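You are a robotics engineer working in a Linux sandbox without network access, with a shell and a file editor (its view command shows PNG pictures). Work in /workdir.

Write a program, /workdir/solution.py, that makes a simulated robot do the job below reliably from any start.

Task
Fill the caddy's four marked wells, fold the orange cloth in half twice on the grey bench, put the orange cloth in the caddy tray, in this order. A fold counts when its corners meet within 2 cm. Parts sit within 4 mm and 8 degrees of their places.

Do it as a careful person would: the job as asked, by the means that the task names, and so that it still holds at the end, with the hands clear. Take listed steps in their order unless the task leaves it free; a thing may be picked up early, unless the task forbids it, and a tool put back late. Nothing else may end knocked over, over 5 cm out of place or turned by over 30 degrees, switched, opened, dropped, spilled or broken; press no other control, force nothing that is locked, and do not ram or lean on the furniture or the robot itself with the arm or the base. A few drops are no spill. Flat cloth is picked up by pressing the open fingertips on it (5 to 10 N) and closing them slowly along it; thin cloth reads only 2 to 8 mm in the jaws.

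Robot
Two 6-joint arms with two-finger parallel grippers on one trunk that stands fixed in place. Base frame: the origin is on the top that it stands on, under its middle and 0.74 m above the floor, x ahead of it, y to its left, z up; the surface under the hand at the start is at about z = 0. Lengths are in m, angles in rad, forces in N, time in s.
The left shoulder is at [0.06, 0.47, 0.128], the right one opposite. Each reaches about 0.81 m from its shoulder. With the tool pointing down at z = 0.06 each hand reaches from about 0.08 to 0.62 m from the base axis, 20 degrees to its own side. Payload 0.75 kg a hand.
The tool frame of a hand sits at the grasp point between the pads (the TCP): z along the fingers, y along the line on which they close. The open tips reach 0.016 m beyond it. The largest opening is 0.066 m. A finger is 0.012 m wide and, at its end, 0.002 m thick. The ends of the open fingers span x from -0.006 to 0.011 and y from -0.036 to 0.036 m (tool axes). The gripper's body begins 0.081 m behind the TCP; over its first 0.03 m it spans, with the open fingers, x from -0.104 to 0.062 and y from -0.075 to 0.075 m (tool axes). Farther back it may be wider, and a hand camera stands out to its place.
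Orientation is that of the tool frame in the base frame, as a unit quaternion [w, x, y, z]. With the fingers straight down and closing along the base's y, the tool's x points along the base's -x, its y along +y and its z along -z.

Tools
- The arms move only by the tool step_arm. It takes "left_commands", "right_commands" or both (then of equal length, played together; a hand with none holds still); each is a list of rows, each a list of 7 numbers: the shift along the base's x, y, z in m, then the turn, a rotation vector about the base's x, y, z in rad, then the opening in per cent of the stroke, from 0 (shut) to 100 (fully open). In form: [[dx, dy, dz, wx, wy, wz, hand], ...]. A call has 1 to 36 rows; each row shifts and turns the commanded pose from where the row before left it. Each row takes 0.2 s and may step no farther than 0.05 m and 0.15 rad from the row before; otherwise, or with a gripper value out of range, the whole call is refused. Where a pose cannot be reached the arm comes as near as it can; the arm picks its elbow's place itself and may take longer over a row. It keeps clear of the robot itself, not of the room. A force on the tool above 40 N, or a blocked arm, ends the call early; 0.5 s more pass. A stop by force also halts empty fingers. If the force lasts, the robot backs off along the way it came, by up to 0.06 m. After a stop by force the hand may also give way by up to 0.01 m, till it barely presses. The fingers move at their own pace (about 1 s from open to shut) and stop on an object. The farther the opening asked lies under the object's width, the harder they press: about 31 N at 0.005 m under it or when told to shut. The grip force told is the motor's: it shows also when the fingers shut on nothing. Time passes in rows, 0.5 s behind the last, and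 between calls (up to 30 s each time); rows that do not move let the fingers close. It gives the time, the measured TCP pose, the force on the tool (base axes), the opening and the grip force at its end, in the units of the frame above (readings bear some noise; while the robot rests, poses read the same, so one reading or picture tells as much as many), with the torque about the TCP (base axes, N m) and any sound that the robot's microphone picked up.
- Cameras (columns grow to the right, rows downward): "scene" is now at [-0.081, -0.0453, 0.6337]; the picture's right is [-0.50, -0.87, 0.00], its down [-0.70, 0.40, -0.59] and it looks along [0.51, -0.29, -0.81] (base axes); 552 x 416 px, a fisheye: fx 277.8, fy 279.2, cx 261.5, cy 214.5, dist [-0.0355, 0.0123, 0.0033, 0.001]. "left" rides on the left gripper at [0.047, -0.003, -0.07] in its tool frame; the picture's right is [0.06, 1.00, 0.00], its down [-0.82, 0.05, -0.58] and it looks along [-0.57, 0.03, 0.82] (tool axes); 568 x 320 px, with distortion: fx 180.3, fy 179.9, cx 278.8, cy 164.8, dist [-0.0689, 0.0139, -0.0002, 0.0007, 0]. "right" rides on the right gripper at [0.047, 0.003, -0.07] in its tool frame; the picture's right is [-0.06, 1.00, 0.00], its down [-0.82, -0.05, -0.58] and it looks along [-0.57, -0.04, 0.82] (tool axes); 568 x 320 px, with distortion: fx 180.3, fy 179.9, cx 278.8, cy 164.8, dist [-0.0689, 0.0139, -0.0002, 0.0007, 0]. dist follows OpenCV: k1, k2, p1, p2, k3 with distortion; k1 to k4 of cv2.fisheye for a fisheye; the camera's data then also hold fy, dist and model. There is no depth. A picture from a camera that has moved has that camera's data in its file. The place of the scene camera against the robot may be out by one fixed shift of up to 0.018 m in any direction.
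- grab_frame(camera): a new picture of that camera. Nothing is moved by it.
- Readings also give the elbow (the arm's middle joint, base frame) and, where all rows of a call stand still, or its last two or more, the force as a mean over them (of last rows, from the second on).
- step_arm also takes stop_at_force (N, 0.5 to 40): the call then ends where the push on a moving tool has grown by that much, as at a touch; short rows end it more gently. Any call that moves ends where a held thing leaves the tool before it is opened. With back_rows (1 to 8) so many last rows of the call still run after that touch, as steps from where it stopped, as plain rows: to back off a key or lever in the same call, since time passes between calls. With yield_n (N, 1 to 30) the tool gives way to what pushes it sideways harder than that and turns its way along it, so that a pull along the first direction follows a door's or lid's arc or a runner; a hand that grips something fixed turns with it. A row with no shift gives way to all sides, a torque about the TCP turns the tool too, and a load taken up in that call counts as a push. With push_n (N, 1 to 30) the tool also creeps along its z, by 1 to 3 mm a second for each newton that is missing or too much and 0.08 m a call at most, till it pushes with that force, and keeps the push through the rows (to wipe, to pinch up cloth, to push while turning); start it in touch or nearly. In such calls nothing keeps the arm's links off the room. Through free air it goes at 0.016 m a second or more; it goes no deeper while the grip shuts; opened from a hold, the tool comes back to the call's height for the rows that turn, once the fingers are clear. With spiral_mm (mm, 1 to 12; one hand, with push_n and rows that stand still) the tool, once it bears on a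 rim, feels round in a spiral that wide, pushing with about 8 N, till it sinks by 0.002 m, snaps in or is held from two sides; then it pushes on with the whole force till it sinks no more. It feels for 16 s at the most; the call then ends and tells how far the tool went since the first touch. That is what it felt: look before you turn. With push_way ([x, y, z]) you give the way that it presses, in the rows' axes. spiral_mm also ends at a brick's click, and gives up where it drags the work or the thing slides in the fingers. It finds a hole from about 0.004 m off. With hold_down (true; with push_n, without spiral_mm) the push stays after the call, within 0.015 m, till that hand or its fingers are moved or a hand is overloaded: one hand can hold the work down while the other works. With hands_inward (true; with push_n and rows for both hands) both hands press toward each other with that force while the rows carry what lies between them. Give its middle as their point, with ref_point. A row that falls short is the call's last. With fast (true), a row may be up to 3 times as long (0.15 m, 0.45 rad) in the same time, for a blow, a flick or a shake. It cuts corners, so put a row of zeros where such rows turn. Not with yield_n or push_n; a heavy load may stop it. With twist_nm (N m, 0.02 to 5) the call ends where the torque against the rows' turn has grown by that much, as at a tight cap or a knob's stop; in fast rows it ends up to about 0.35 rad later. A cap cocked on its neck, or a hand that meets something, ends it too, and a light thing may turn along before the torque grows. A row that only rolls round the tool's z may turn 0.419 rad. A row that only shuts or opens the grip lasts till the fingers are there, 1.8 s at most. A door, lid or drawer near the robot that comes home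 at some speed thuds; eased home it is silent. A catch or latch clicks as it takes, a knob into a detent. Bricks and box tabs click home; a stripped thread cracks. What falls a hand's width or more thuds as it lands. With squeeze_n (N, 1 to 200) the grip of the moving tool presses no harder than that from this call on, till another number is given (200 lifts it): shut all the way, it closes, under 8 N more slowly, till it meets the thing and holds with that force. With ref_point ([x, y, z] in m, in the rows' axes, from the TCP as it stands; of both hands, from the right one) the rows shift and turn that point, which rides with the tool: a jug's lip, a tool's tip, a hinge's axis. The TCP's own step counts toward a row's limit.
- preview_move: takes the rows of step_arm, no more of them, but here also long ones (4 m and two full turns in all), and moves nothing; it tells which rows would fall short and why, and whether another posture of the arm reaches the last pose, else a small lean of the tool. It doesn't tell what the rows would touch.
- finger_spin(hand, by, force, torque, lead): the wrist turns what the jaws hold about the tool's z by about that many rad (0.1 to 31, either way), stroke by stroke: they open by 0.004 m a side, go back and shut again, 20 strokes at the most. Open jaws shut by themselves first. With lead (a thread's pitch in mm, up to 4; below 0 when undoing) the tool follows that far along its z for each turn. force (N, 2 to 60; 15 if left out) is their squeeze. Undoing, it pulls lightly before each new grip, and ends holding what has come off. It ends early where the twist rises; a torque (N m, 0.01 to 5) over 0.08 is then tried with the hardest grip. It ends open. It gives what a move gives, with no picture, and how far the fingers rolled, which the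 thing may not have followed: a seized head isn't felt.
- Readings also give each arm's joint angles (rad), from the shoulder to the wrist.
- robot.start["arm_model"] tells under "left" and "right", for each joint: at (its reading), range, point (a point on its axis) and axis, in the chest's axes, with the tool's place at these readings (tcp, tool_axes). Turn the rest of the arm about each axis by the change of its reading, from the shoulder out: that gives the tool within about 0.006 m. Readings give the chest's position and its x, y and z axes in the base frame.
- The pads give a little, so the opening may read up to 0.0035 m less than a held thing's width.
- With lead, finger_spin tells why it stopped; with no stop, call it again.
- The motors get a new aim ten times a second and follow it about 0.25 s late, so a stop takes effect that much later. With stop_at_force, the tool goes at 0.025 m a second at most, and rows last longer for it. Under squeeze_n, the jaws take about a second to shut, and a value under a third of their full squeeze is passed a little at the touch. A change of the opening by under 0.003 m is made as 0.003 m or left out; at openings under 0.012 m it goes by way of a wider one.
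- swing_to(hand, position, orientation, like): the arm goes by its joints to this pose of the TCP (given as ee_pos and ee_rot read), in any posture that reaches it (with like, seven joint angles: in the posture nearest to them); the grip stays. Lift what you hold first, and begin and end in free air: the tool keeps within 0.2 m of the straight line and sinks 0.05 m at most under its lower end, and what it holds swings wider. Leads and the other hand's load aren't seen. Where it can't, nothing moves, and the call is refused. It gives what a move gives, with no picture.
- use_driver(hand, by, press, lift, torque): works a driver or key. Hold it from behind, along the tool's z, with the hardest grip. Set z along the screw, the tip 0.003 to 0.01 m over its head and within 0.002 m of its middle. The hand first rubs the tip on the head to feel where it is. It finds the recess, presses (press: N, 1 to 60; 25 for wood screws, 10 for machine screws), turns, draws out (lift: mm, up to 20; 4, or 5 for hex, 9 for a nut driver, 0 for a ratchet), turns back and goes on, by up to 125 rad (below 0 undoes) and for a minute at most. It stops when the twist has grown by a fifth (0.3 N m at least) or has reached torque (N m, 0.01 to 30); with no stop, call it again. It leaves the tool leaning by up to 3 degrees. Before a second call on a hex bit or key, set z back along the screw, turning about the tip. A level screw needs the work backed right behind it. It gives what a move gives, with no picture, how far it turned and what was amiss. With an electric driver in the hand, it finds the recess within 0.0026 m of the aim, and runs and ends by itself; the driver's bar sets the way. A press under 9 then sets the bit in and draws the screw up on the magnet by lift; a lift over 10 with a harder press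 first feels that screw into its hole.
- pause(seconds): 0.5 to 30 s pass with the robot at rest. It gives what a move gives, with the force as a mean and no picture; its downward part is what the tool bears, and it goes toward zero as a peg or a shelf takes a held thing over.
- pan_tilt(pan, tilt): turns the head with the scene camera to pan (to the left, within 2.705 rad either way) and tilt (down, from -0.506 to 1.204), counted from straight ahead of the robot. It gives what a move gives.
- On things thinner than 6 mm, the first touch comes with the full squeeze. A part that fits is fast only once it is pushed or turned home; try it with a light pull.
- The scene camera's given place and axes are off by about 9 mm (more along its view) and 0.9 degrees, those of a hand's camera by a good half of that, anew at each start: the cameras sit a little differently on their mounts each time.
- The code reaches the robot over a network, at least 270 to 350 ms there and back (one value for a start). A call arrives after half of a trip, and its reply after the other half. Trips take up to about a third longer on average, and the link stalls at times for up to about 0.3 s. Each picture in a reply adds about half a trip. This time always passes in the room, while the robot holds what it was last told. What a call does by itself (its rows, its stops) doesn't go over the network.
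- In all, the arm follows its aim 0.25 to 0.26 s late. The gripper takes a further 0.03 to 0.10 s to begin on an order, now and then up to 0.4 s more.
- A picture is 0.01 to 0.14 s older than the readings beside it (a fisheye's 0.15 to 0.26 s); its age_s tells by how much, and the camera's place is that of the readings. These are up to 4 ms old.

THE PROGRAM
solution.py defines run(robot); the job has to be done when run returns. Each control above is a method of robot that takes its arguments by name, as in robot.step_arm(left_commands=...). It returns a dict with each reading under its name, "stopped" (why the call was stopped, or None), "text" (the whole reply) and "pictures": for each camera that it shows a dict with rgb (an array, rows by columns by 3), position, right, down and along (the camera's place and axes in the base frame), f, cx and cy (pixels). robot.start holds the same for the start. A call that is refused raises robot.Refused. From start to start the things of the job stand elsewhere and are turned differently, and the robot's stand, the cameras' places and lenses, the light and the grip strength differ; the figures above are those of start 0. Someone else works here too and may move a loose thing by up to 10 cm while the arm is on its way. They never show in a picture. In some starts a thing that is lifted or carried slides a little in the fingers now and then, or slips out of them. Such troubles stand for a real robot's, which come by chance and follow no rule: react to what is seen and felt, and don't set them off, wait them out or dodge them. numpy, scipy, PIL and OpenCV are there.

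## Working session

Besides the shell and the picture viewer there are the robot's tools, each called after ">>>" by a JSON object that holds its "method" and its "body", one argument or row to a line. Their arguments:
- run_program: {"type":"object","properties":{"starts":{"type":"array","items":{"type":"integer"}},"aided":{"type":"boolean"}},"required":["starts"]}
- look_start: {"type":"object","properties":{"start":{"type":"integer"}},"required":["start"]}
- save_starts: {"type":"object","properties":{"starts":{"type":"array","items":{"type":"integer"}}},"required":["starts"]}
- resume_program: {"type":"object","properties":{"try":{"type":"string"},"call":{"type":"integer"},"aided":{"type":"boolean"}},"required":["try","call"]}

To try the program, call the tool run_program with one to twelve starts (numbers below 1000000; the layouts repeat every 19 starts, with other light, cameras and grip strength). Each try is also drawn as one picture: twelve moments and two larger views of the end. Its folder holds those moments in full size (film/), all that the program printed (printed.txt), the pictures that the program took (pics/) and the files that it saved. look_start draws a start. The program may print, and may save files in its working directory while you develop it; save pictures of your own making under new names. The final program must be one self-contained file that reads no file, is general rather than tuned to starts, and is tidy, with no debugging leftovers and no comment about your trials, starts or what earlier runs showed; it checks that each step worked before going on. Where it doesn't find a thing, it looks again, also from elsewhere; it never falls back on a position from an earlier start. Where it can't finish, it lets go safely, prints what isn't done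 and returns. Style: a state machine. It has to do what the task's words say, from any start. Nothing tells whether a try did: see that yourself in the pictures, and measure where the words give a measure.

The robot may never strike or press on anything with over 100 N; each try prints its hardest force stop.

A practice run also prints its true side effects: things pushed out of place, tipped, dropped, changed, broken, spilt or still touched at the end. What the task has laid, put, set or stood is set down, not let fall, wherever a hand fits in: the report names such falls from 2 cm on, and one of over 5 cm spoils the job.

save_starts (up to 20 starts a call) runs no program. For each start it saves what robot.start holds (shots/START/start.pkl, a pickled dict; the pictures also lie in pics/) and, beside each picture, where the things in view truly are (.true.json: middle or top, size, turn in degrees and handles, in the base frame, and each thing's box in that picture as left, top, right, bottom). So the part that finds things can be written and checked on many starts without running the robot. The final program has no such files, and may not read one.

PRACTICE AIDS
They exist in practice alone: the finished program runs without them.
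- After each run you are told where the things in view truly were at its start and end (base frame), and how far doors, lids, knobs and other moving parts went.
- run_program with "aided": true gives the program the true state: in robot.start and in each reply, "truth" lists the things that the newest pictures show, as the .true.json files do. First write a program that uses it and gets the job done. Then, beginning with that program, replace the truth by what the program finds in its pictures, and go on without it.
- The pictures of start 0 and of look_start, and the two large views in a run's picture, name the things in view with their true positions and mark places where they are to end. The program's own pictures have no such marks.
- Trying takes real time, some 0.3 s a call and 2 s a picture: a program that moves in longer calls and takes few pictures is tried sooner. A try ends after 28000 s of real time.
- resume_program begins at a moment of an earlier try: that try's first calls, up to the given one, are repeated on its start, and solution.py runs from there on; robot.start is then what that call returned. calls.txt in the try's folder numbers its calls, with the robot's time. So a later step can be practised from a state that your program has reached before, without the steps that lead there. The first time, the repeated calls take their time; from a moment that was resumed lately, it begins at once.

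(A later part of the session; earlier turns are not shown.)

View /workdir/tmp/a.png

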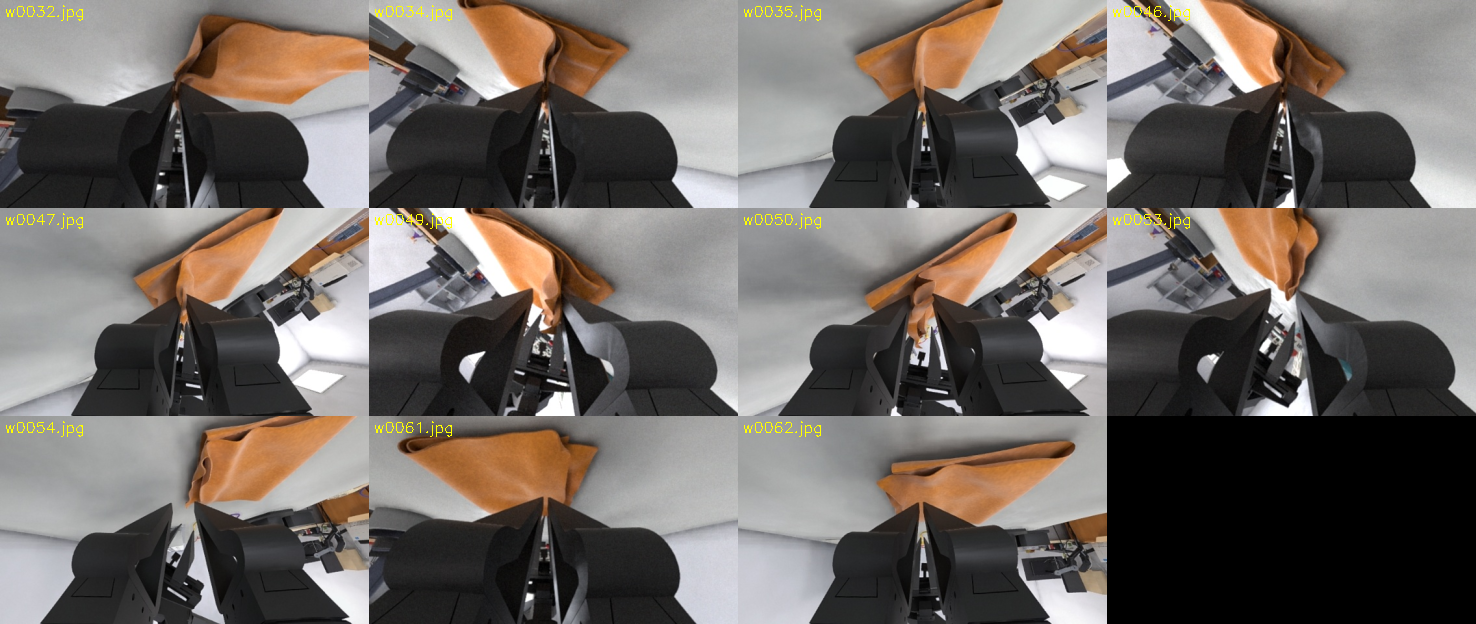

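```bash
cd /workdir; wc -l dev/p*.py; cat dev/p9*.py
```

```text
   231 dev/p1_base.py
   340 dev/p2_vision.py
   221 dev/p3_arms.py
    68 dev/p4_parts.py
   190 dev/p5_cloth.py
    46 dev/p7_dbg.py
   433 dev/p8_job.py
   584 dev/p9_fold.py
  2113 total
# ---------------------------------------------------------------- the cloth's part of the job

AHEAD, LEFT = way(0.0), way(np.pi / 2)
NEAR, MIDDLE, FAR = 0.15, 0.365, 0.62       # along the lane in which the cloth is worked
# Ways of the fingertips that hold the cloth, as distance from the lane's middle and height: to hang it up, to lay
# its lower half down, to come back over that half, and to lay all of it down.
HANG = ((-0.175, 0.31), (-0.175, 0.29))
TRAIL = ((-0.175, 0.27), (-0.115, 0.24), (-0.025, 0.215), (0.075, 0.125), (0.115, 0.11))
RETURN = ((0.075, 0.125), (0.03, 0.095), (0.005, 0.05))
SPREAD = ((0.175, 0.31), (0.175, 0.27), (0.055, 0.22), (-0.085, 0.07), (-0.122, 0.04), (-0.13, 0.015))
STOW = ((-0.12, 0.042), (-0.03, 0.04), (0.05, 0.025), (0.05, 0.014))     # the same from the tray's middle
CLOSING = np.linspace(JAWS, 0.0, 9)[1:]     # the openings of a pinch, row by row
CLOTH_TRIES = 24
LAYER = 0.001                               # the cloth's thickness under a fingertip

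# The way of the fingertips that fold the strip, as distance from the pinch, height and pitch.
FLIP = ((0.03, 0.055), (0.0, 0.095), (0.07, 0.11, 0.1), (0.125, 0.09, 0.3), (0.17, 0.055, 0.35), (0.175, 0.04, 0.35))
GATHER = 0.004                              # how far a pinch draws a corner in
SHORT, LOW = 0.026, 0.015                   # the fingertips let go that far short of the lower corners, and that low
HIGH = 0.04                                 # they take aim at a height where they do not drag the lower half along
SPINE_BITE = 0.04                           # the width of the folded cloth that is gathered to carry it
UNROLL = 0.03                               # the same for the strip's end

Hold = namedtuple("Hold", "origin along span")      # both hands hold an edge; the cloth lay farther along the track
Lead = namedtuple("Lead", "edge goal facing depth")     # to bring the edge of a folded cloth to a goal, facing a way


class Job(Wells):

    def __init__(self, robot):
        super().__init__(robot)
        self.tilts = {hand: [] for hand in HANDS}
        self.drift = np.zeros(3)        # where the hands find the cloth against where the scene camera has it
        self.lane = None
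        self.outline = self.plans = self.lead = self.hold = self.insets = self.targets = None
        self.way_back = None            # the state that lays the held cloth down again after a setback
        self.creases = []               # for each fold made, the way that its crease faces
        self.drags = []                 # from where to where corners have been dragged since the cloth was lifted

    # ------------------------------------------------------------ seeing the cloth

    def see_cloth(self):
        """Takes the cloth's outline from the scene camera, and finds the strip of bench that has most room for it."""
        view = self.overview()
        self.map_clutter(view, but_cloth=True)
        view.free = ~np.any([part.cover(view, pose, 0.01) for part, pose in self.parts.items()], 0)
        view.origin = view.origin + self.drift
        self.outline = Outline(view, np.array([0.36, 0.12, 0.0]), 0.36, 0.002)
        show(self.outline, self.outline.corners(), name="s")  #D
        self.clutter[:, :2] += self.drift[:2]
        self.correct_caddy()
        obstacles = self.obstacles()
        beside = obstacles[(obstacles[:, 0] > 0.15) & (obstacles[:, 0] < 0.54)]
        ys = np.arange(0.0, 0.17, 0.005)
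        room = (np.abs(beside[:, 1] - ys[:, None]) - beside[:, 2]).min(1)
        self.lane = ys[np.argmax(np.minimum(room, 0.2) - 0.01 * ys)]
        log("lane", self.lane, room.max(), self.drift)  #D

    def see_corner(self, hand, corner, reach, merge=0.0):
        """The corner as a hand's camera shows it, within reach of where it was expected. Tips that near are merged."""
        outline = Outline(self.arms.look(hand), corner.tip, 0.11, 0.001)
        found = outline.corners(0.035) if corner.score > VAGUE else [
            corner._replace(tip=point) for point in outline.points[outline.seen]]
        found = [c for c in found if np.linalg.norm(c.tip - corner.tip) < reach and c.inward @ corner.inward > 0.7]
        show(outline, found[:3], [corner.tip], "h")  #D
        if not found:
            raise Setback("the cloth's corner is not where it was")
        best = max(found, key=lambda c: c.score - np.linalg.norm(c.tip - corner.tip) / reach)
        return best._replace(tip=np.mean([c.tip for c in found if np.linalg.norm(c.tip - best.tip) <= merge], 0))

    def sight(self, plans):
        """Looks at each hand's corner from two heights. How the corner seems to shift tells how the hand truly leans."""
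        arms, sighted = self.arms, {}
        self.reach_for({hand: (pinch_at(plan)[0] + 0.1 * plan.axes[:, 2] / plan.axes[2, 2], plan.axes)
                        for hand, plan in plans.items()}, STROKE)
        far = {hand: plan._replace(corner=self.see_corner(hand, plan.corner, 0.05)) for hand, plan in plans.items()}
        heights = {hand: arms.pose[hand][0][2] for hand in plans}
        arms.move({hand: [(pinch_at(plan)[0] + 0.025 * UP, plan.axes)] for hand, plan in far.items()}, 0.025, 1.0)
        for hand, (cost, before, axes) in far.items():
            corner = self.see_corner(hand, before, 0.02)
            slope = (before.tip - corner.tip) / (heights[hand] - arms.pose[hand][0][2])
            across = axes[:, 1] @ turn(outward(hand, corner.tip) * UP)
            if min(before.score, corner.score) > 0.4 and np.linalg.norm(slope) < 0.15:
                self.tilts[hand].append((across, slope @ axes[:, 1]))
            tilt = self.tilt(hand, corner.tip, axes)
            log("corner", hand, round(before.score, 2), round(corner.score, 2), corner.tip, "off", (1000 * (corner.tip - plans[hand].corner.tip)).round(), "vis %.1f used %.1f" % (np.degrees(slope @ axes[:, 1]), np.degrees(tilt @ axes[:, 1])), "true", near_truth(corner.tip))  #D
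            corner = corner._replace(tip=corner.tip - 0.025 * tilt)
            sighted[hand] = Pinch(cost, corner, turn(np.cross(tilt, UP)) @ axes)
        self.drift += 0.5 * np.mean([sighted[hand].corner.tip - plans[hand].corner.tip for hand in plans], 0)
        return sighted

    def tilt(self, hand, point, axes):
        """How a hand truly leans along the line of its jaws, from its sightings; later ones count more."""
        rows = np.array([np.r_[across[:2], slope] for across, slope in self.tilts[hand]]).reshape(-1, 3)
        rows = np.vstack([rows * 0.7 ** np.arange(len(rows))[::-1, None], 0.15 * np.eye(2, 3)])
        across = axes[:, 1] @ turn(outward(hand, point) * UP)
        return np.linalg.lstsq(rows[:, :2], rows[:, 2], rcond=None)[0] @ across[:2] * axes[:, 1]

    def see_targets(self, guesses, reach):
        """Finds the corners of the lower half, for the held ones to meet; tells whether they were seen."""
        try:
            self.targets = {hand: self.see_corner(hand, guess._replace(score=1.0), reach, 0.026)
                            for hand, guess in guesses.items()}
        except Setback:
            log("LOWER unseen")  #D
            return False
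        log("LOWER", [(round(c.score, 2), c.tip, near_truth(c.tip)) for c in self.targets.values()])  #D
        return True

    # ------------------------------------------------------------ handling the cloth

    def reach_for(self, goals, opening):
        """Takes each hand, its jaws that far open, to a pose over whatever stands between."""
        paths = {}
        for hand, goal in goals.items():
            self.arms.opening[hand] = opening
            poses = route(hand, self.arms.pose[hand], goal, hand_points(STROKE), self.obstacles())
            paths[hand] = poses + poses[-1:] * (4 - len(poses))
        self.arms.move(paths, 0.045)

    def slide(self, paths, force):
        """Presses the fingertips on the cloth at each path's first pose and draws it along through the others."""
        arms = self.arms
        arms.move({hand: [(poses[0][0] + 0.009 * UP, poses[0][1])] for hand, poses in paths.items()}, 0.02, 1.0)
        arms.touch(paths, force)
        arms.move({hand: [(level(point, arms.aim[hand][0][2]), axes) for point, axes in poses[1:]]
                   for hand, poses in paths.items()}, 0.015, 0.0, push_n=force, push_way=[0, 0, -1])
        arms.aim.update({hand: arms.pose[hand] for hand in paths})
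        arms.shift({hand: 0.08 * UP for hand in paths}, 0.03)

    def pat(self, poses):
        """Presses the shut fingers on the cloth for a moment, which flattens the kink that a pinch has left."""
        arms = self.arms
        arms.opening.update({hand: 0.004 for hand in poses})
        arms.move({hand: [(tcp + height * UP, axes) for height in (0.04, 0.04, 0.04, 0.008)]
                   for hand, (tcp, axes) in poses.items()}, 0.02, 1.0)
        arms.touch(poses, 4)
        arms.shift({hand: 0.05 * UP for hand in poses}, 0.03)
        T("pat")  #D

    def pinch(self, poses, sweeps, layers):
        """Gathers an edge of so many layers. The inner fingertip pins it, and the outer one sweeps in along the bench."""
        arms = self.arms
        goals = {hand: tcp + 0.007 * UP for hand, (tcp, _) in poses.items()}
        arms.opening.update({hand: JAWS for hand in poses})
        arms.move({hand: [(goals[hand], axes)] for hand, (_, axes) in poses.items()}, 0.01, 1.0)
        arms.settle(goals, np.zeros(3), np.array([0.003, 0.003, 0.006]))
        arms.touch(poses, 7)
        arms.level_jaws(poses, 7)
        for hand in poses: log("touch", hand, (1000 * (arms.pose[hand][0] - poses[hand][0]) @ poses[hand][1]).round(1))  #D
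        dips = np.diff(V.get("layer", LAYER) * layers / np.maximum(np.r_[JAWS, CLOSING - 0.008], 0.014))
        for _ in range(4):
            rest = CLOSING < max(0.004, min(map(arms.gap, poses)) - 0.003)
            try:
                arms.press({hand: CLOSING[rest] for hand in poses}, 7,
                           shifts={hand: JAWS / 2 / len(CLOSING) * sweep for hand, sweep in sweeps.items()},
                           turns={hand: np.outer(dips[rest], np.cross(sweep, UP)) for hand, sweep in sweeps.items()})
                break
            except Setback:
                pass
        for hand in poses: log("closed", hand, (1000 * (arms.pose[hand][0] - poses[hand][0]) @ poses[hand][1]).round(1), arms.gap(hand))  #D

    def pinch_edge(self, layers):
        """Pinches both ends of the planned edge and peels it off the bench; gives the pinches and their spots."""
        arms, plans = self.arms, self.sight(self.plans)
        if V.get("bare"):  #D
            poses = {hand: (pinch_at(plan)[0] - 0.045 * sweep_of(plan), plan.axes) for hand, plan in plans.items()}  #D
            arms.opening.update({hand: JAWS for hand in poses}); arms.move({h: [(p + z * UP, a) for z in (0.025, 0.007)] for h, (p, a) in poses.items()}, 0.01, 1.0)  #D
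            arms.touch(poses, 7); arms.level_jaws(poses, 7); arms.shift({h: 0.03 * UP for h in poses}); arms.shift({h: 0.045 * sweep_of(plans[h]) for h in poses})  #D
        T("before")  #D
        self.pinch({hand: pinch_at(plan) for hand, plan in plans.items()},
                   {hand: sweep_of(plan) for hand, plan in plans.items()}, layers)
        spots = {hand: level(arms.point(hand, TIP)) for hand in HANDS}
        self.insets = {hand: (spots[hand] - plan.corner.tip) @ facing(plan.axes) - GATHER for hand, plan in plans.items()}
        arms.shift({hand: 0.035 * UP + 0.02 * sweep_of(plan) for hand, plan in plans.items()}, 0.015)
        T("peeled"); log("PINCH", round(1000 * np.linalg.norm(spots["left"] - spots["right"])), self.insets, [round(p.corner.score, 2) for p in plans.values()])  #D
        try:
            self.check_hold(HANDS)
        except Setback:
            arms.shift({hand: -0.016 * UP - 0.03 * sweep_of(plan) for hand, plan in plans.items()}, 0.01)
            self.let_go({hand: -sweep_of(plan) for hand, plan in plans.items()})
            raise
        return plans, spots["left"], spots["right"]

    def check_hold(self, hands):
        for hand in hands: log("HOLD", hand, self.arms.gap(hand), self.arms.squeeze(hand), near_truth(self.arms.point(hand, TIP)))  #D
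        if not all(self.arms.gap(hand) > 0.0006 and self.arms.squeeze(hand) > 2.5 for hand in hands):
            raise Setback("the cloth is not in the fingers")

    def check_bare(self, corner):
        """Looks whether a layer has stayed behind where the strip's open corner lay."""
        view, along = self.arms.look("left"), self.hold.along
        snap(view, "w")  #D
        spots = view.project([corner.tip + a * along + b * np.cross(UP, along)
                              for a, b in product(np.linspace(0.0, 0.035, 8), np.linspace(0.0, 0.05, 9))])
        log("BARE", view.holds(view.mask("orange") & view.free, spots).mean(), view.holds(view.free, spots).mean())  #D
        if view.holds(view.mask("orange") & view.free, spots).mean() > 0.1:
            raise Setback("a layer of the cloth has stayed behind")

    def carry_edge(self, stations, step, **options):
        """Takes the edge that both hands hold along its track, through stations of distance, height and any pitch."""
        origin, along, span = self.hold
        poses = [abreast(origin + distance * along + height * UP, along, span, *pitch) for distance, height, *pitch in stations]
        self.arms.move({hand: [pose[hand] for pose in poses] for hand in HANDS}, step, **options)

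    def lower_edge(self, stations):
        """Takes the held edge through these stations and exactly to the last."""
        self.carry_edge(stations, 0.01, trust=1.0)
        goals = {hand: tcp + axes @ TIP for hand, (tcp, axes) in self.arms.aim.items()}
        self.arms.settle(goals, TIP, np.array([0.002, 0.002, 0.003]))
        T("down"); log("  tips", [self.arms.point(h, TIP) for h in HANDS], [self.arms.gap(h) for h in HANDS])  #D

    def let_go(self, outs):
        """Opens each pinch toward the cloth's edge, which unrolls from the fingers, and lifts the hands."""
        self.way_back = None
        self.arms.work_jaws({hand: np.linspace(0.01, JAWS, 6) for hand in outs},
                            {hand: np.tile(JAWS / 12 * out, (6, 1)) for hand, out in outs.items()})
        T("opened")  #D
        self.arms.shift({hand: 0.06 * UP for hand in outs}, 0.03)

    # ------------------------------------------------------------ deciding what the cloth needs

    def survey_cloth(self):
        self.tries["cloth"] += 1
        self.see_cloth()
        log("AREA", round(self.outline.area / SIDE ** 2, 2), len(self.creases), [(round(s.flaw), round(1000 * s.span)) for s in self.outline.sides()], [(round(float(e.flaw), 1), round(np.degrees(bearing(e.out)))) for e in self.outline.hems(9)[:2]]); T("survey")  #D
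< truncated lines 237-323 >
...Lays all of the hanging cloth down again."""
        come = (self.arms.point("left", TIP) - self.hold.origin) @ self.hold.along
        self.carry_edge([(come, 0.2), SPREAD[0]], 0.035, rest=6)
        self.carry_edge(SPREAD[1:-2], 0.02)
        self.lower_edge(SPREAD[-2:])
        self.let_go({hand: -self.hold.along for hand in HANDS})
        return self.survey_cloth

    # ------------------------------------------------------------ folding

    def lay_half(self):
        """Lays the hanging cloth's lower half face down, and looks whether its corners have come to lie flat."""
        arms, along, guesses = self.arms, self.hold.along, {}
        self.tries["lay"] += 1
        self.carry_edge(HANG, 0.035, rest=6)
        self.check_hold(HANDS)
        T("hang")  #D
        self.carry_edge(TRAIL + RETURN, 0.02)
        T("short")  #D
        self.check_hold(HANDS)
        for hand in HANDS:
            tip, inside = level(arms.point(hand, TIP)), facing(arms.pose[hand][1])
            guesses[hand] = Corner(1.0, tip - 0.07 * along - self.insets[hand] * inside, unit(inside + along))
        return self.close_fold if self.see_targets(guesses, 0.06) and self.lies_flat() else self.lay_again

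    def lies_flat(self):
        """Whether the lower corners are the ends of a whole side. Each new lift makes the cloth's edges rougher."""
        left, right = self.targets.values()
        return (abs(np.linalg.norm(left.tip - right.tip) - SIDE) < min(0.009 + 0.003 * self.tries["lift"], 0.025)
                and min(left.score, right.score) > 0.35 / self.tries["lift"])

    def lay_again(self):
        self.carry_edge(RETURN[::-1], 0.03)
        return self.lay_half if self.tries["lay"] < 3 else self.spread_cloth

    def aim_fold(self):
        """The hold that lays the held corners on those of the lower half."""
        left, right = (corner.tip for corner in self.targets.values())
        across = unit(left - right)
        middle = (left + right + (self.insets["right"] - self.insets["left"]) * across) / 2
        return Hold(middle, np.cross(across, UP) * np.sign(self.hold.along[0]), self.hold.span)

    def close_fold(self):
        """Lowers the held corners onto the others, looking at these once more from close by, and lets go."""
        track, self.hold = self.hold, self.aim_fold()
        self.lower_edge([(SHORT + 0.004, HIGH)])
        if not self.see_targets(self.targets, 0.025):
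            self.hold = track
            return self.lay_again
        origin, along, span = self.hold = self.aim_fold()
        self.lower_edge([(SHORT, HIGH), (SHORT, LOW)])
        self.let_go({hand: -along for hand in HANDS})
        self.creases.append(along)
        T("FOLD1")  #D
        self.pat(abreast(origin + 0.022 * along, along, span))
        T("FOLD1p")  #D
        for h in HANDS: snap(self.arms.look(h), "w")  #D
        return self.survey_cloth

    def lift_strip(self):
        """Takes the strip up by both corners of its far end, with both layers."""
        end = self.lead.edge
        along, poses = -end.out, abreast(end.middle, -end.out, END_SPAN)
        self.plans = {hand: Pinch(0.0, corner, poses[hand][1]) for hand, corner in zip(HANDS, (end.left, end.right))}
        plans, left, right = self.pinch_edge(2)
        self.hold, self.way_back = Hold((left + right) / 2, along, np.linalg.norm(left - right)), self.lay_strip
        self.carry_edge([(0.035, 0.045)], 0.02)
        T("up")  #D
        self.check_hold(HANDS)
        self.check_bare(plans["left"].corner)
        return self.fold_strip

    def lay_strip(self):
        """Takes the strip's end back down."""
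        self.carry_edge(((0.0, 0.045), (-0.015, LOW)), 0.02)
        self.let_go({hand: -self.hold.along for hand in HANDS})
        return self.survey_cloth

    def fold_strip(self):
        """Lowers the held end just short of the other end, and strokes it forward out of the fingers."""
        arms, (origin, along, span), guesses = self.arms, self.hold, {}
        self.hold = Hold(origin + (NEAR - origin[0]) * along, along, span)
        self.carry_edge(FLIP, 0.02)
        T("over")  #D
        for hand in HANDS:
            tip, inside = level(arms.point(hand, TIP)), facing(arms.pose[hand][1])
            guesses[hand] = Corner(1.0, tip + 0.04 * along - self.insets[hand] * inside, unit(inside - along))
        for h in HANDS: snap(self.arms.look(h), "w")  #D
        if not self.see_targets(guesses, 0.05):
            raise Setback("the strip's other end is not in sight")
        self.hold = self.aim_fold()
        self.lower_edge([(-UNROLL - 0.004, HIGH, PITCH)])
        self.check_hold(HANDS)
        self.see_targets(self.targets, 0.03)
        origin, along, span = self.hold = self.aim_fold()
        self.lower_edge([(-UNROLL, HIGH, PITCH), (-UNROLL, 0.022, PITCH)])
        self.way_back = None
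        for h in HANDS: snap(self.arms.look(h), "w")  #D
        apart_up = np.sin(PITCH) * UP - np.cos(PITCH) * along
        arms.work_jaws({hand: [0.01, 0.02] for hand in HANDS}, {hand: np.tile(0.005 * apart_up, (2, 1)) for hand in HANDS})
        for h in HANDS: snap(self.arms.look(h), "w")  #D
        T("opened"); log("  tips", [arms.point(hand, TIP) for hand in HANDS])  #D
        self.carry_edge([(0.022, 0.024, PITCH)], 0.01, trust=1.0)
        T("wiped"); log("  tips", [arms.point(hand, TIP) for hand in HANDS])  #D
        self.carry_edge([(0.022, 0.06, PITCH)], 0.03)
        for h in HANDS: snap(self.arms.look(h), "w")  #D
        self.creases.append(-along)
        self.pat(abreast(origin - 0.022 * along, along, span))
        T("FOLD2")  #D
        for h in HANDS: snap(self.arms.look(h), "w")  #D
        if V.get("stop"): return None  #D
        return self.survey_cloth

    # ------------------------------------------------------------ moving the folded cloth

    def course(self):
        """The places of the folded cloth's middle and the ways that its leading edge faces, from here to the goal."""
        edge, goal, facing_there, depth = self.lead
        angle, shares = np.clip(wrap(bearing(facing_there) - bearing(edge.out)), -1.9, 1.9), np.linspace(0, 1, 7)
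        begin, end = edge.middle - depth / 2 * edge.out, goal - depth / 2 * facing_there
        log("TURN", round(np.degrees(angle)), begin, end)  #D
        self.creases = [turn(angle * UP) @ crease for crease in self.creases]
        return begin + np.outer(shares ** 1.5, end - begin), np.array([turn(s * angle * UP) @ edge.out for s in shares])

    def press_path(self, hand, spots, outs):
        """The cost and poses of the best way for a hand to press on these spots, its jaws along these directions."""
        obstacles, options = self.obstacles(), []
        for flip, lean in product((np.pi / 2, -np.pi / 2), (0.0, 0.3, -0.3, 0.55, -0.55)):
            poses, costs = [], []
            for spot, out in zip(spots, outs):
                axes = tool_axes(bearing(out) + flip, lean)
                axes = turn(np.cross(self.tilt(hand, spot, axes), UP)) @ axes
                leant = within_reach(hand, spot - axes @ TIP, axes, 0.575)[1]
                poses.append((spot - leant @ TIP, leant))
                costs.append(min(room_cost(hand, *poses[-1], obstacles), 20) + 10 * np.linalg.norm(turn_between(axes, leant)))
            wraps = np.abs(np.diff([spin_of(hand, pose) for pose in poses])).max() > 3
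            options.append((max(costs) + np.mean(costs) + 2 * lean ** 2 + 50 * wraps, poses))
        return min(options, key=first)

    def shove(self, paths, opening, force):
        self.reach_for({hand: (poses[0][0] + 0.06 * UP, poses[0][1]) for hand, poses in paths.items()}, opening)
        self.slide(paths, force)

    def turn_strip(self):
        """Presses on the strip near both ends, and slides and turns it as a whole, keeping it taut."""
        (spots, outs), options = self.course(), []
        arms = np.linspace(0.092, 0.096, len(outs))[:, None] * outs
        for side in (1, -1):
            (left, right) = self.press_path("left", spots + side * arms, outs), self.press_path("right", spots - side * arms, outs)
            crossed = (side * outs[:, 1]).min() < -0.45 or not all(map(apart, left[1], right[1]))
            options.append((left[0] + right[0] + 50 * crossed, {"left": left[1], "right": right[1]}))
        log("  costs", [round(o[0], 1) for o in options])  #D
        self.shove(min(options, key=first)[1], 0.004, 6)
        return self.survey_cloth

    def turn_square(self):
        """Presses the open fingers on the middle of the folded cloth, and slides and turns it as a whole."""
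        spots, outs = self.course()
        cost, poses, hand = min(((*self.press_path(hand, spots, outs), hand) for hand in HANDS), key=first)
        log("  cost", hand, round(cost, 1))  #D
        self.shove({hand: poses}, STROKE, 8)
        return self.survey_cloth

    def spine_pose(self, point, out):
        """The right hand's pose with the fingertips at a point and the jaws about along a direction, clear of the parts."""
        obstacles, options = self.obstacles(), []
        for skew, lean in product((0.0, 0.2, 0.4), (0.0, 0.15, 0.3, 0.45, 0.6)):
            axes = tool_axes(bearing(out) + np.pi / 2 + skew, lean)
            axes = within_reach("right", point - axes @ TIP, axes, 0.57)[1]
            cost = min(room_cost("right", point - axes @ TIP, axes, obstacles[obstacles[:, 3] > 0.03]), 20)
            options.append((cost + 2 * lean ** 2 + 10 * skew ** 2 + 100 * axes[2, 1] ** 2, axes))
        cost, axes = min(options, key=first)
        log("  spine", round(cost, 1), round(np.degrees(lean_of(axes))), round(np.degrees(axes[2, 1])))  #D
        return point - axes @ TIP, axes

    def take_square(self):
        """Pinches the folded cloth by the middle of its spine."""
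        arms, hand, edge = self.arms, "right", self.lead.edge
        tcp, axes = self.spine_pose(edge.middle, edge.out)
        self.reach_for({hand: (tcp + 0.08 * axes[:, 2] / axes[2, 2], axes)}, STROKE)
        outline = Outline(arms.look(hand), edge.middle, 0.16, 0.001)
        show(outline, outline.corners(), [edge.middle], "h")  #D
        offsets = outline.points[outline.seen] - edge.middle
        spine = offsets[(np.abs(np.cross(edge.out, offsets)[:, 2]) < 0.03) & (np.abs(offsets @ edge.out) < 0.05)]
        if len(spine) < 10:
            raise Setback("the folded cloth is not where it was")
        spot = edge.middle + (np.median(spine @ edge.out) + JAWS / 2 - SPINE_BITE) * edge.out
        axes = turn(np.cross(self.tilt(hand, spot, axes), UP)) @ axes
        T("before")  #D
        self.pinch({hand: (spot - axes @ TIP, axes)}, {hand: -edge.out}, 4)
        arms.shift({hand: 0.03 * UP}, 0.015)
        T("pinched"); snap(arms.look(hand), "w")  #D
        self.check_hold([hand])
        return self.stow_cloth

    def stow_cloth(self):
        """Draws the cloth over the tray's wall and sets it down beyond the middle, so that its tail comes in too."""
        arms, hand, pull = self.arms, "right", self.lead.facing
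        tray = level(self.caddy.at(Caddy.TRAY))
        log("CARRY", tray, pull)  #D
        for distance, height in STOW:
            arms.move({hand: [self.spine_pose(tray + distance * pull + height * UP, pull)]}, 0.012, 1.0)
            T("carry")  #D
        snap(arms.look(hand), "w")  #D
        arms.work_jaws({hand: [0.01, 0.018, 0.026]}, {hand: np.tile(0.004 * pull, (3, 1))})
        arms.shift({hand: 0.12 * UP}, 0.03)
        T("STOWED")  #D
        return self.check_tray

    def check_tray(self):
        """From above, a cloth that lies in the tray has the caddy all round it. Any other is slid farther in."""
        arms, hand, tray = self.arms, "right", level(self.caddy.at(Caddy.TRAY))
        self.tries["tray"] += 1
        self.reach_for({hand: (tray + 0.17 * UP - 0.07 * AHEAD, tool_axes(0.0))}, STROKE)
        view = arms.look(hand)
        view.free &= ~np.any([part.cover(view, pose, 0.012) for part, pose in self.parts.items()], 0)
        outline = Outline(view, tray, 0.2, 0.001)
        snap(view, "w")  #D
        around = outline.points + 0.006 * unit(np.cross(np.roll(outline.points, -3, 0) - np.roll(outline.points, 3, 0), UP))
        outside = around[outline.seen & view.holds(view.mask("white") & view.free, view.project(around))]
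        log("TRAY", len(outside), outline.seen.mean().round(2), round(outline.area / SIDE ** 2, 2), outline.middle - tray, truth("caddy tray"), truth() and truth()["centre"]); T("END")  #D
        self.stowed = len(outside) < 4 and np.linalg.norm(outline.middle - tray) < 0.05
        if np.linalg.norm(outline.middle - tray) > 0.1:
            self.tries["tray"] = 0
            return self.survey_cloth
        if self.stowed or self.tries["tray"] > 3:
            return self.survey
        inward = unit(outline.middle - outside.mean(0)) if len(outside) else unit(tray - outline.middle)
        spots = [outline.middle + distance * inward + 0.006 * UP for distance in (0.01, 0.03)]
        self.shove({hand: [self.spine_pose(spot, self.lead.facing) for spot in spots]}, 0.02, 4)
        return self.check_tray

    # ------------------------------------------------------------ setbacks

    def free_cloth(self):
        """Lays down whatever of the cloth is still held, and lets go."""
        arms, way_back, self.way_back = self.arms, self.way_back, None
        if way_back:
            return way_back
        shut = [hand for hand in HANDS if arms.opening[hand] == 0]
        if shut:
            arms.move({hand: [(level(arms.pose[hand][0], 0.04), arms.pose[hand][1])] for hand in shut}, 0.02)
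            arms.grip({hand: 0.03 for hand in shut}, 3)
        arms.shift({hand: 0.06 * UP for hand in HANDS}, 0.03)
        return self.check_tray if self.tries["tray"] else self.survey_cloth

    def report(self):
        """Prints what is left undone."""
        undone = [f"the {part.name} is not in its well" for part in PARTS if part not in self.seated]
        undone += ["the cloth is not folded twice"] * (len(self.creases) < 2)
        undone += ["the cloth is not in the tray"] * (not self.stowed)
        print("Not done: " + "; ".join(undone) if undone else "Done.")

    def run(self, state=None):
        state = state or self.survey
        began = time.time()  #D
        while state and self.tries["setback"] < SETBACKS + 5:
            if time.time() - began > V.get("cap", 2300) and state == self.survey_cloth: break  #D
            log("== STATE", state.__name__, self.arms.reply["t"], self.move and self.move.part.name)  #D
            try:
                state = state()
            except (Setback, self.arms.robot.Refused) as setback:
                log("SETBACK", setback)  #D
                self.tries["setback"] += 1
                state = self.free_cloth if self.tries["cloth"] and self.held is None else self.recover
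        T("LAST")  #D
        self.report()


def run(robot):
    robot = Spy(robot)  #D
    Job(robot).run()
```

```bash
cd /workdir; sed -n 230,326p dev/p9*.py
```

```text
        if self.tries["cloth"] > CLOTH_TRIES or self.tries["setback"] >= SETBACKS:
            return None
        return (self.judge_open, self.judge_strip, self.judge_square)[len(self.creases)]

    def judge_open(self):
        """A cloth that shows a whole side is taken up by it. Any other is dragged, or lifted by a part of a side."""
        dragged = len(self.drags) >= (1 if self.tries["lift"] else 3)
        for edge in self.outline.hems() + (self.outline.stretches()[:3] if dragged else []):
            self.plans = pinch_pair(edge, self.obstacles())
            if self.plans:
                log("PAIR", round(edge.flaw, 1), round(1000 * edge.span), round(np.degrees(bearing(edge.out))), [(round(p.cost, 1), round(np.degrees(bearing(facing(p.axes)))), round(np.degrees(lean_of(p.axes)))) for p in self.plans.values()])  #D
                return self.lift_cloth
        return self.drag_cloth

    def judge_strip(self):
        """The strip is folded away from the robot, with the first crease on the right."""
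        sides, obstacles = self.outline.sides(), self.obstacles()
        end = max(sides, key=lambda side: side.out @ np.cross(self.creases[0], UP))
        along = unit(sides[[side is end for side in sides].index(True) - 2].middle - end.middle)
        goals = np.array([[x, self.lane + y, 0.0] for y in np.arange(-0.04, 0.06, 0.01) for x in (0.22,)])
        costs = np.minimum([flip_cost(goal, AHEAD, obstacles) for goal in goals], 15).reshape(10, -1)
        self.lead = Lead(end._replace(out=-along), goals[gaussian_filter(costs, 1.5, mode="nearest").argmin()], -AHEAD, SIDE)
        log("ENDCOST", flip_cost(end.middle, along, obstacles), end.middle, along, self.lead.goal, costs.min())  #D
        ready = along[0] > 0.95 and flip_cost(end.middle, along, obstacles) < costs.min() + 5
        return self.lift_strip if ready else self.turn_strip

    def judge_square(self):
        """The folded cloth is brought up beside the tray, with its spine, the first crease, ahead."""
        edge = max(self.outline.sides(), key=lambda side: side.out @ self.creases[0])
        pull = way(self.caddy.yaw) * -np.sign(self.caddy.axes[1, 0])
        self.lead = Lead(edge, level(self.caddy.at(Caddy.TRAY)) - 0.17 * pull, pull, SIDE / 2)
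        ready = edge.out @ pull > 0.95 and np.linalg.norm(edge.middle - self.lead.goal) < 0.04
        return self.take_square if ready else self.turn_square

    # ------------------------------------------------------------ opening the cloth

    def drag_cloth(self):
        """Drags a corner along the bench to an end of the lane, which draws the cloth open."""
        arms, hand, middle, options = self.arms, "left", self.outline.middle, []
        ends = [corner.tip for hem in self.outline.hems() for corner in (hem.left, hem.right)]
        for corner, far in product(self.outline.corners(), (False, True)):
            goal = np.array([FAR, self.lane, 0.0] if far else [NEAR, min(self.lane, 0.06), 0.0])
            gain = np.linalg.norm(goal - middle) - np.linalg.norm(corner.tip - middle)
            out = unit(corner.tip - middle) @ unit(goal - middle)
            useful = not self.drags if far else any(np.allclose(corner.tip, end) for end in ends)
            repeats = sum(np.linalg.norm(np.r_[corner.tip, goal] - drag) < 0.05 for drag in self.drags)
            cost = 2 * (1 - out) ** 2 - 5 * corner.score - 50 * min(gain, 0.15) - 4 * useful + 4 * repeats
            cost += 20 * (np.linalg.norm(goal - corner.tip) < (0.18 if far else 0.05))
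            options.append((cost, corner, goal))
        _, corner, goal = min(options, key=first)
        self.drags.append(np.r_[corner.tip, goal])
        log("DRAG", round(corner.score, 2), corner.tip, goal)  #D
        plan = Pinch(0.0, corner, tool_axes(outward(hand, corner.tip)))
        try:
            plan = self.sight({hand: plan})[hand]
        except Setback:
            pass
        spot = plan.corner.tip + 0.018 * plan.corner.inward - plan.axes @ TIP
        arms.opening[hand] = 0.004
        arms.move({hand: [(spot + 0.05 * UP, plan.axes)]}, 0.02, 1.0, rest=4)
        self.slide({hand: [(spot, plan.axes), (goal, plan.axes)]}, 5)
        return self.survey_cloth

    def lift_cloth(self):
        """Takes the open cloth up by an edge and draws that taut. Only a whole side will do for the fold."""
        self.tries["lift"] += 1
        self.drags = []
        plans, left, right = self.pinch_edge(1)
        span, most = np.linalg.norm(left - right), SIDE - sum(self.insets.values()) - 0.003
        score = min(plan.corner.score for plan in plans.values())
        ripples = 0.0 if score <= VAGUE or span < most - 0.06 else 0.03 if score > 0.3 else 0.012
        sense = np.sign(np.cross(sweep_of(plans["left"]), left - right)[2])
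        self.raise_edge(Hold(level([MIDDLE, self.lane]), sense * AHEAD, min(span + ripples, most)),
                        (left + right) / 2 + 0.06 * sweep_of(plans["left"]))
        whole = ripples and span + ripples > most - 0.004 * self.tries["lift"]
        return self.lay_half if whole else self.spread_cloth

    def raise_edge(self, hold, place):
        """Brings the held edge over the lane, near a place."""
        self.hold, self.way_back, self.tries["lay"] = hold, self.spread_cloth, 0
        self.carry_edge([(np.clip((place - hold.origin) @ hold.along, -0.14, 0.1), 0.18)], 0.025)

    def spread_cloth(self):
        """Lays all of the hanging cloth down again."""
        come = (self.arms.point("left", TIP) - self.hold.origin) @ self.hold.along
        self.carry_edge([(come, 0.2), SPREAD[0]], 0.035, rest=6)
        self.carry_edge(SPREAD[1:-2], 0.02)
        self.lower_edge(SPREAD[-2:])
        self.let_go({hand: -self.hold.along for hand in HANDS})
        return self.survey_cloth

    # ------------------------------------------------------------ folding

    def lay_half(self):
        """Lays the hanging cloth's lower half face down, and looks whether its corners have come to lie flat."""
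        arms, along, guesses = self.arms, self.hold.along, {}
        self.tries["lay"] += 1
```

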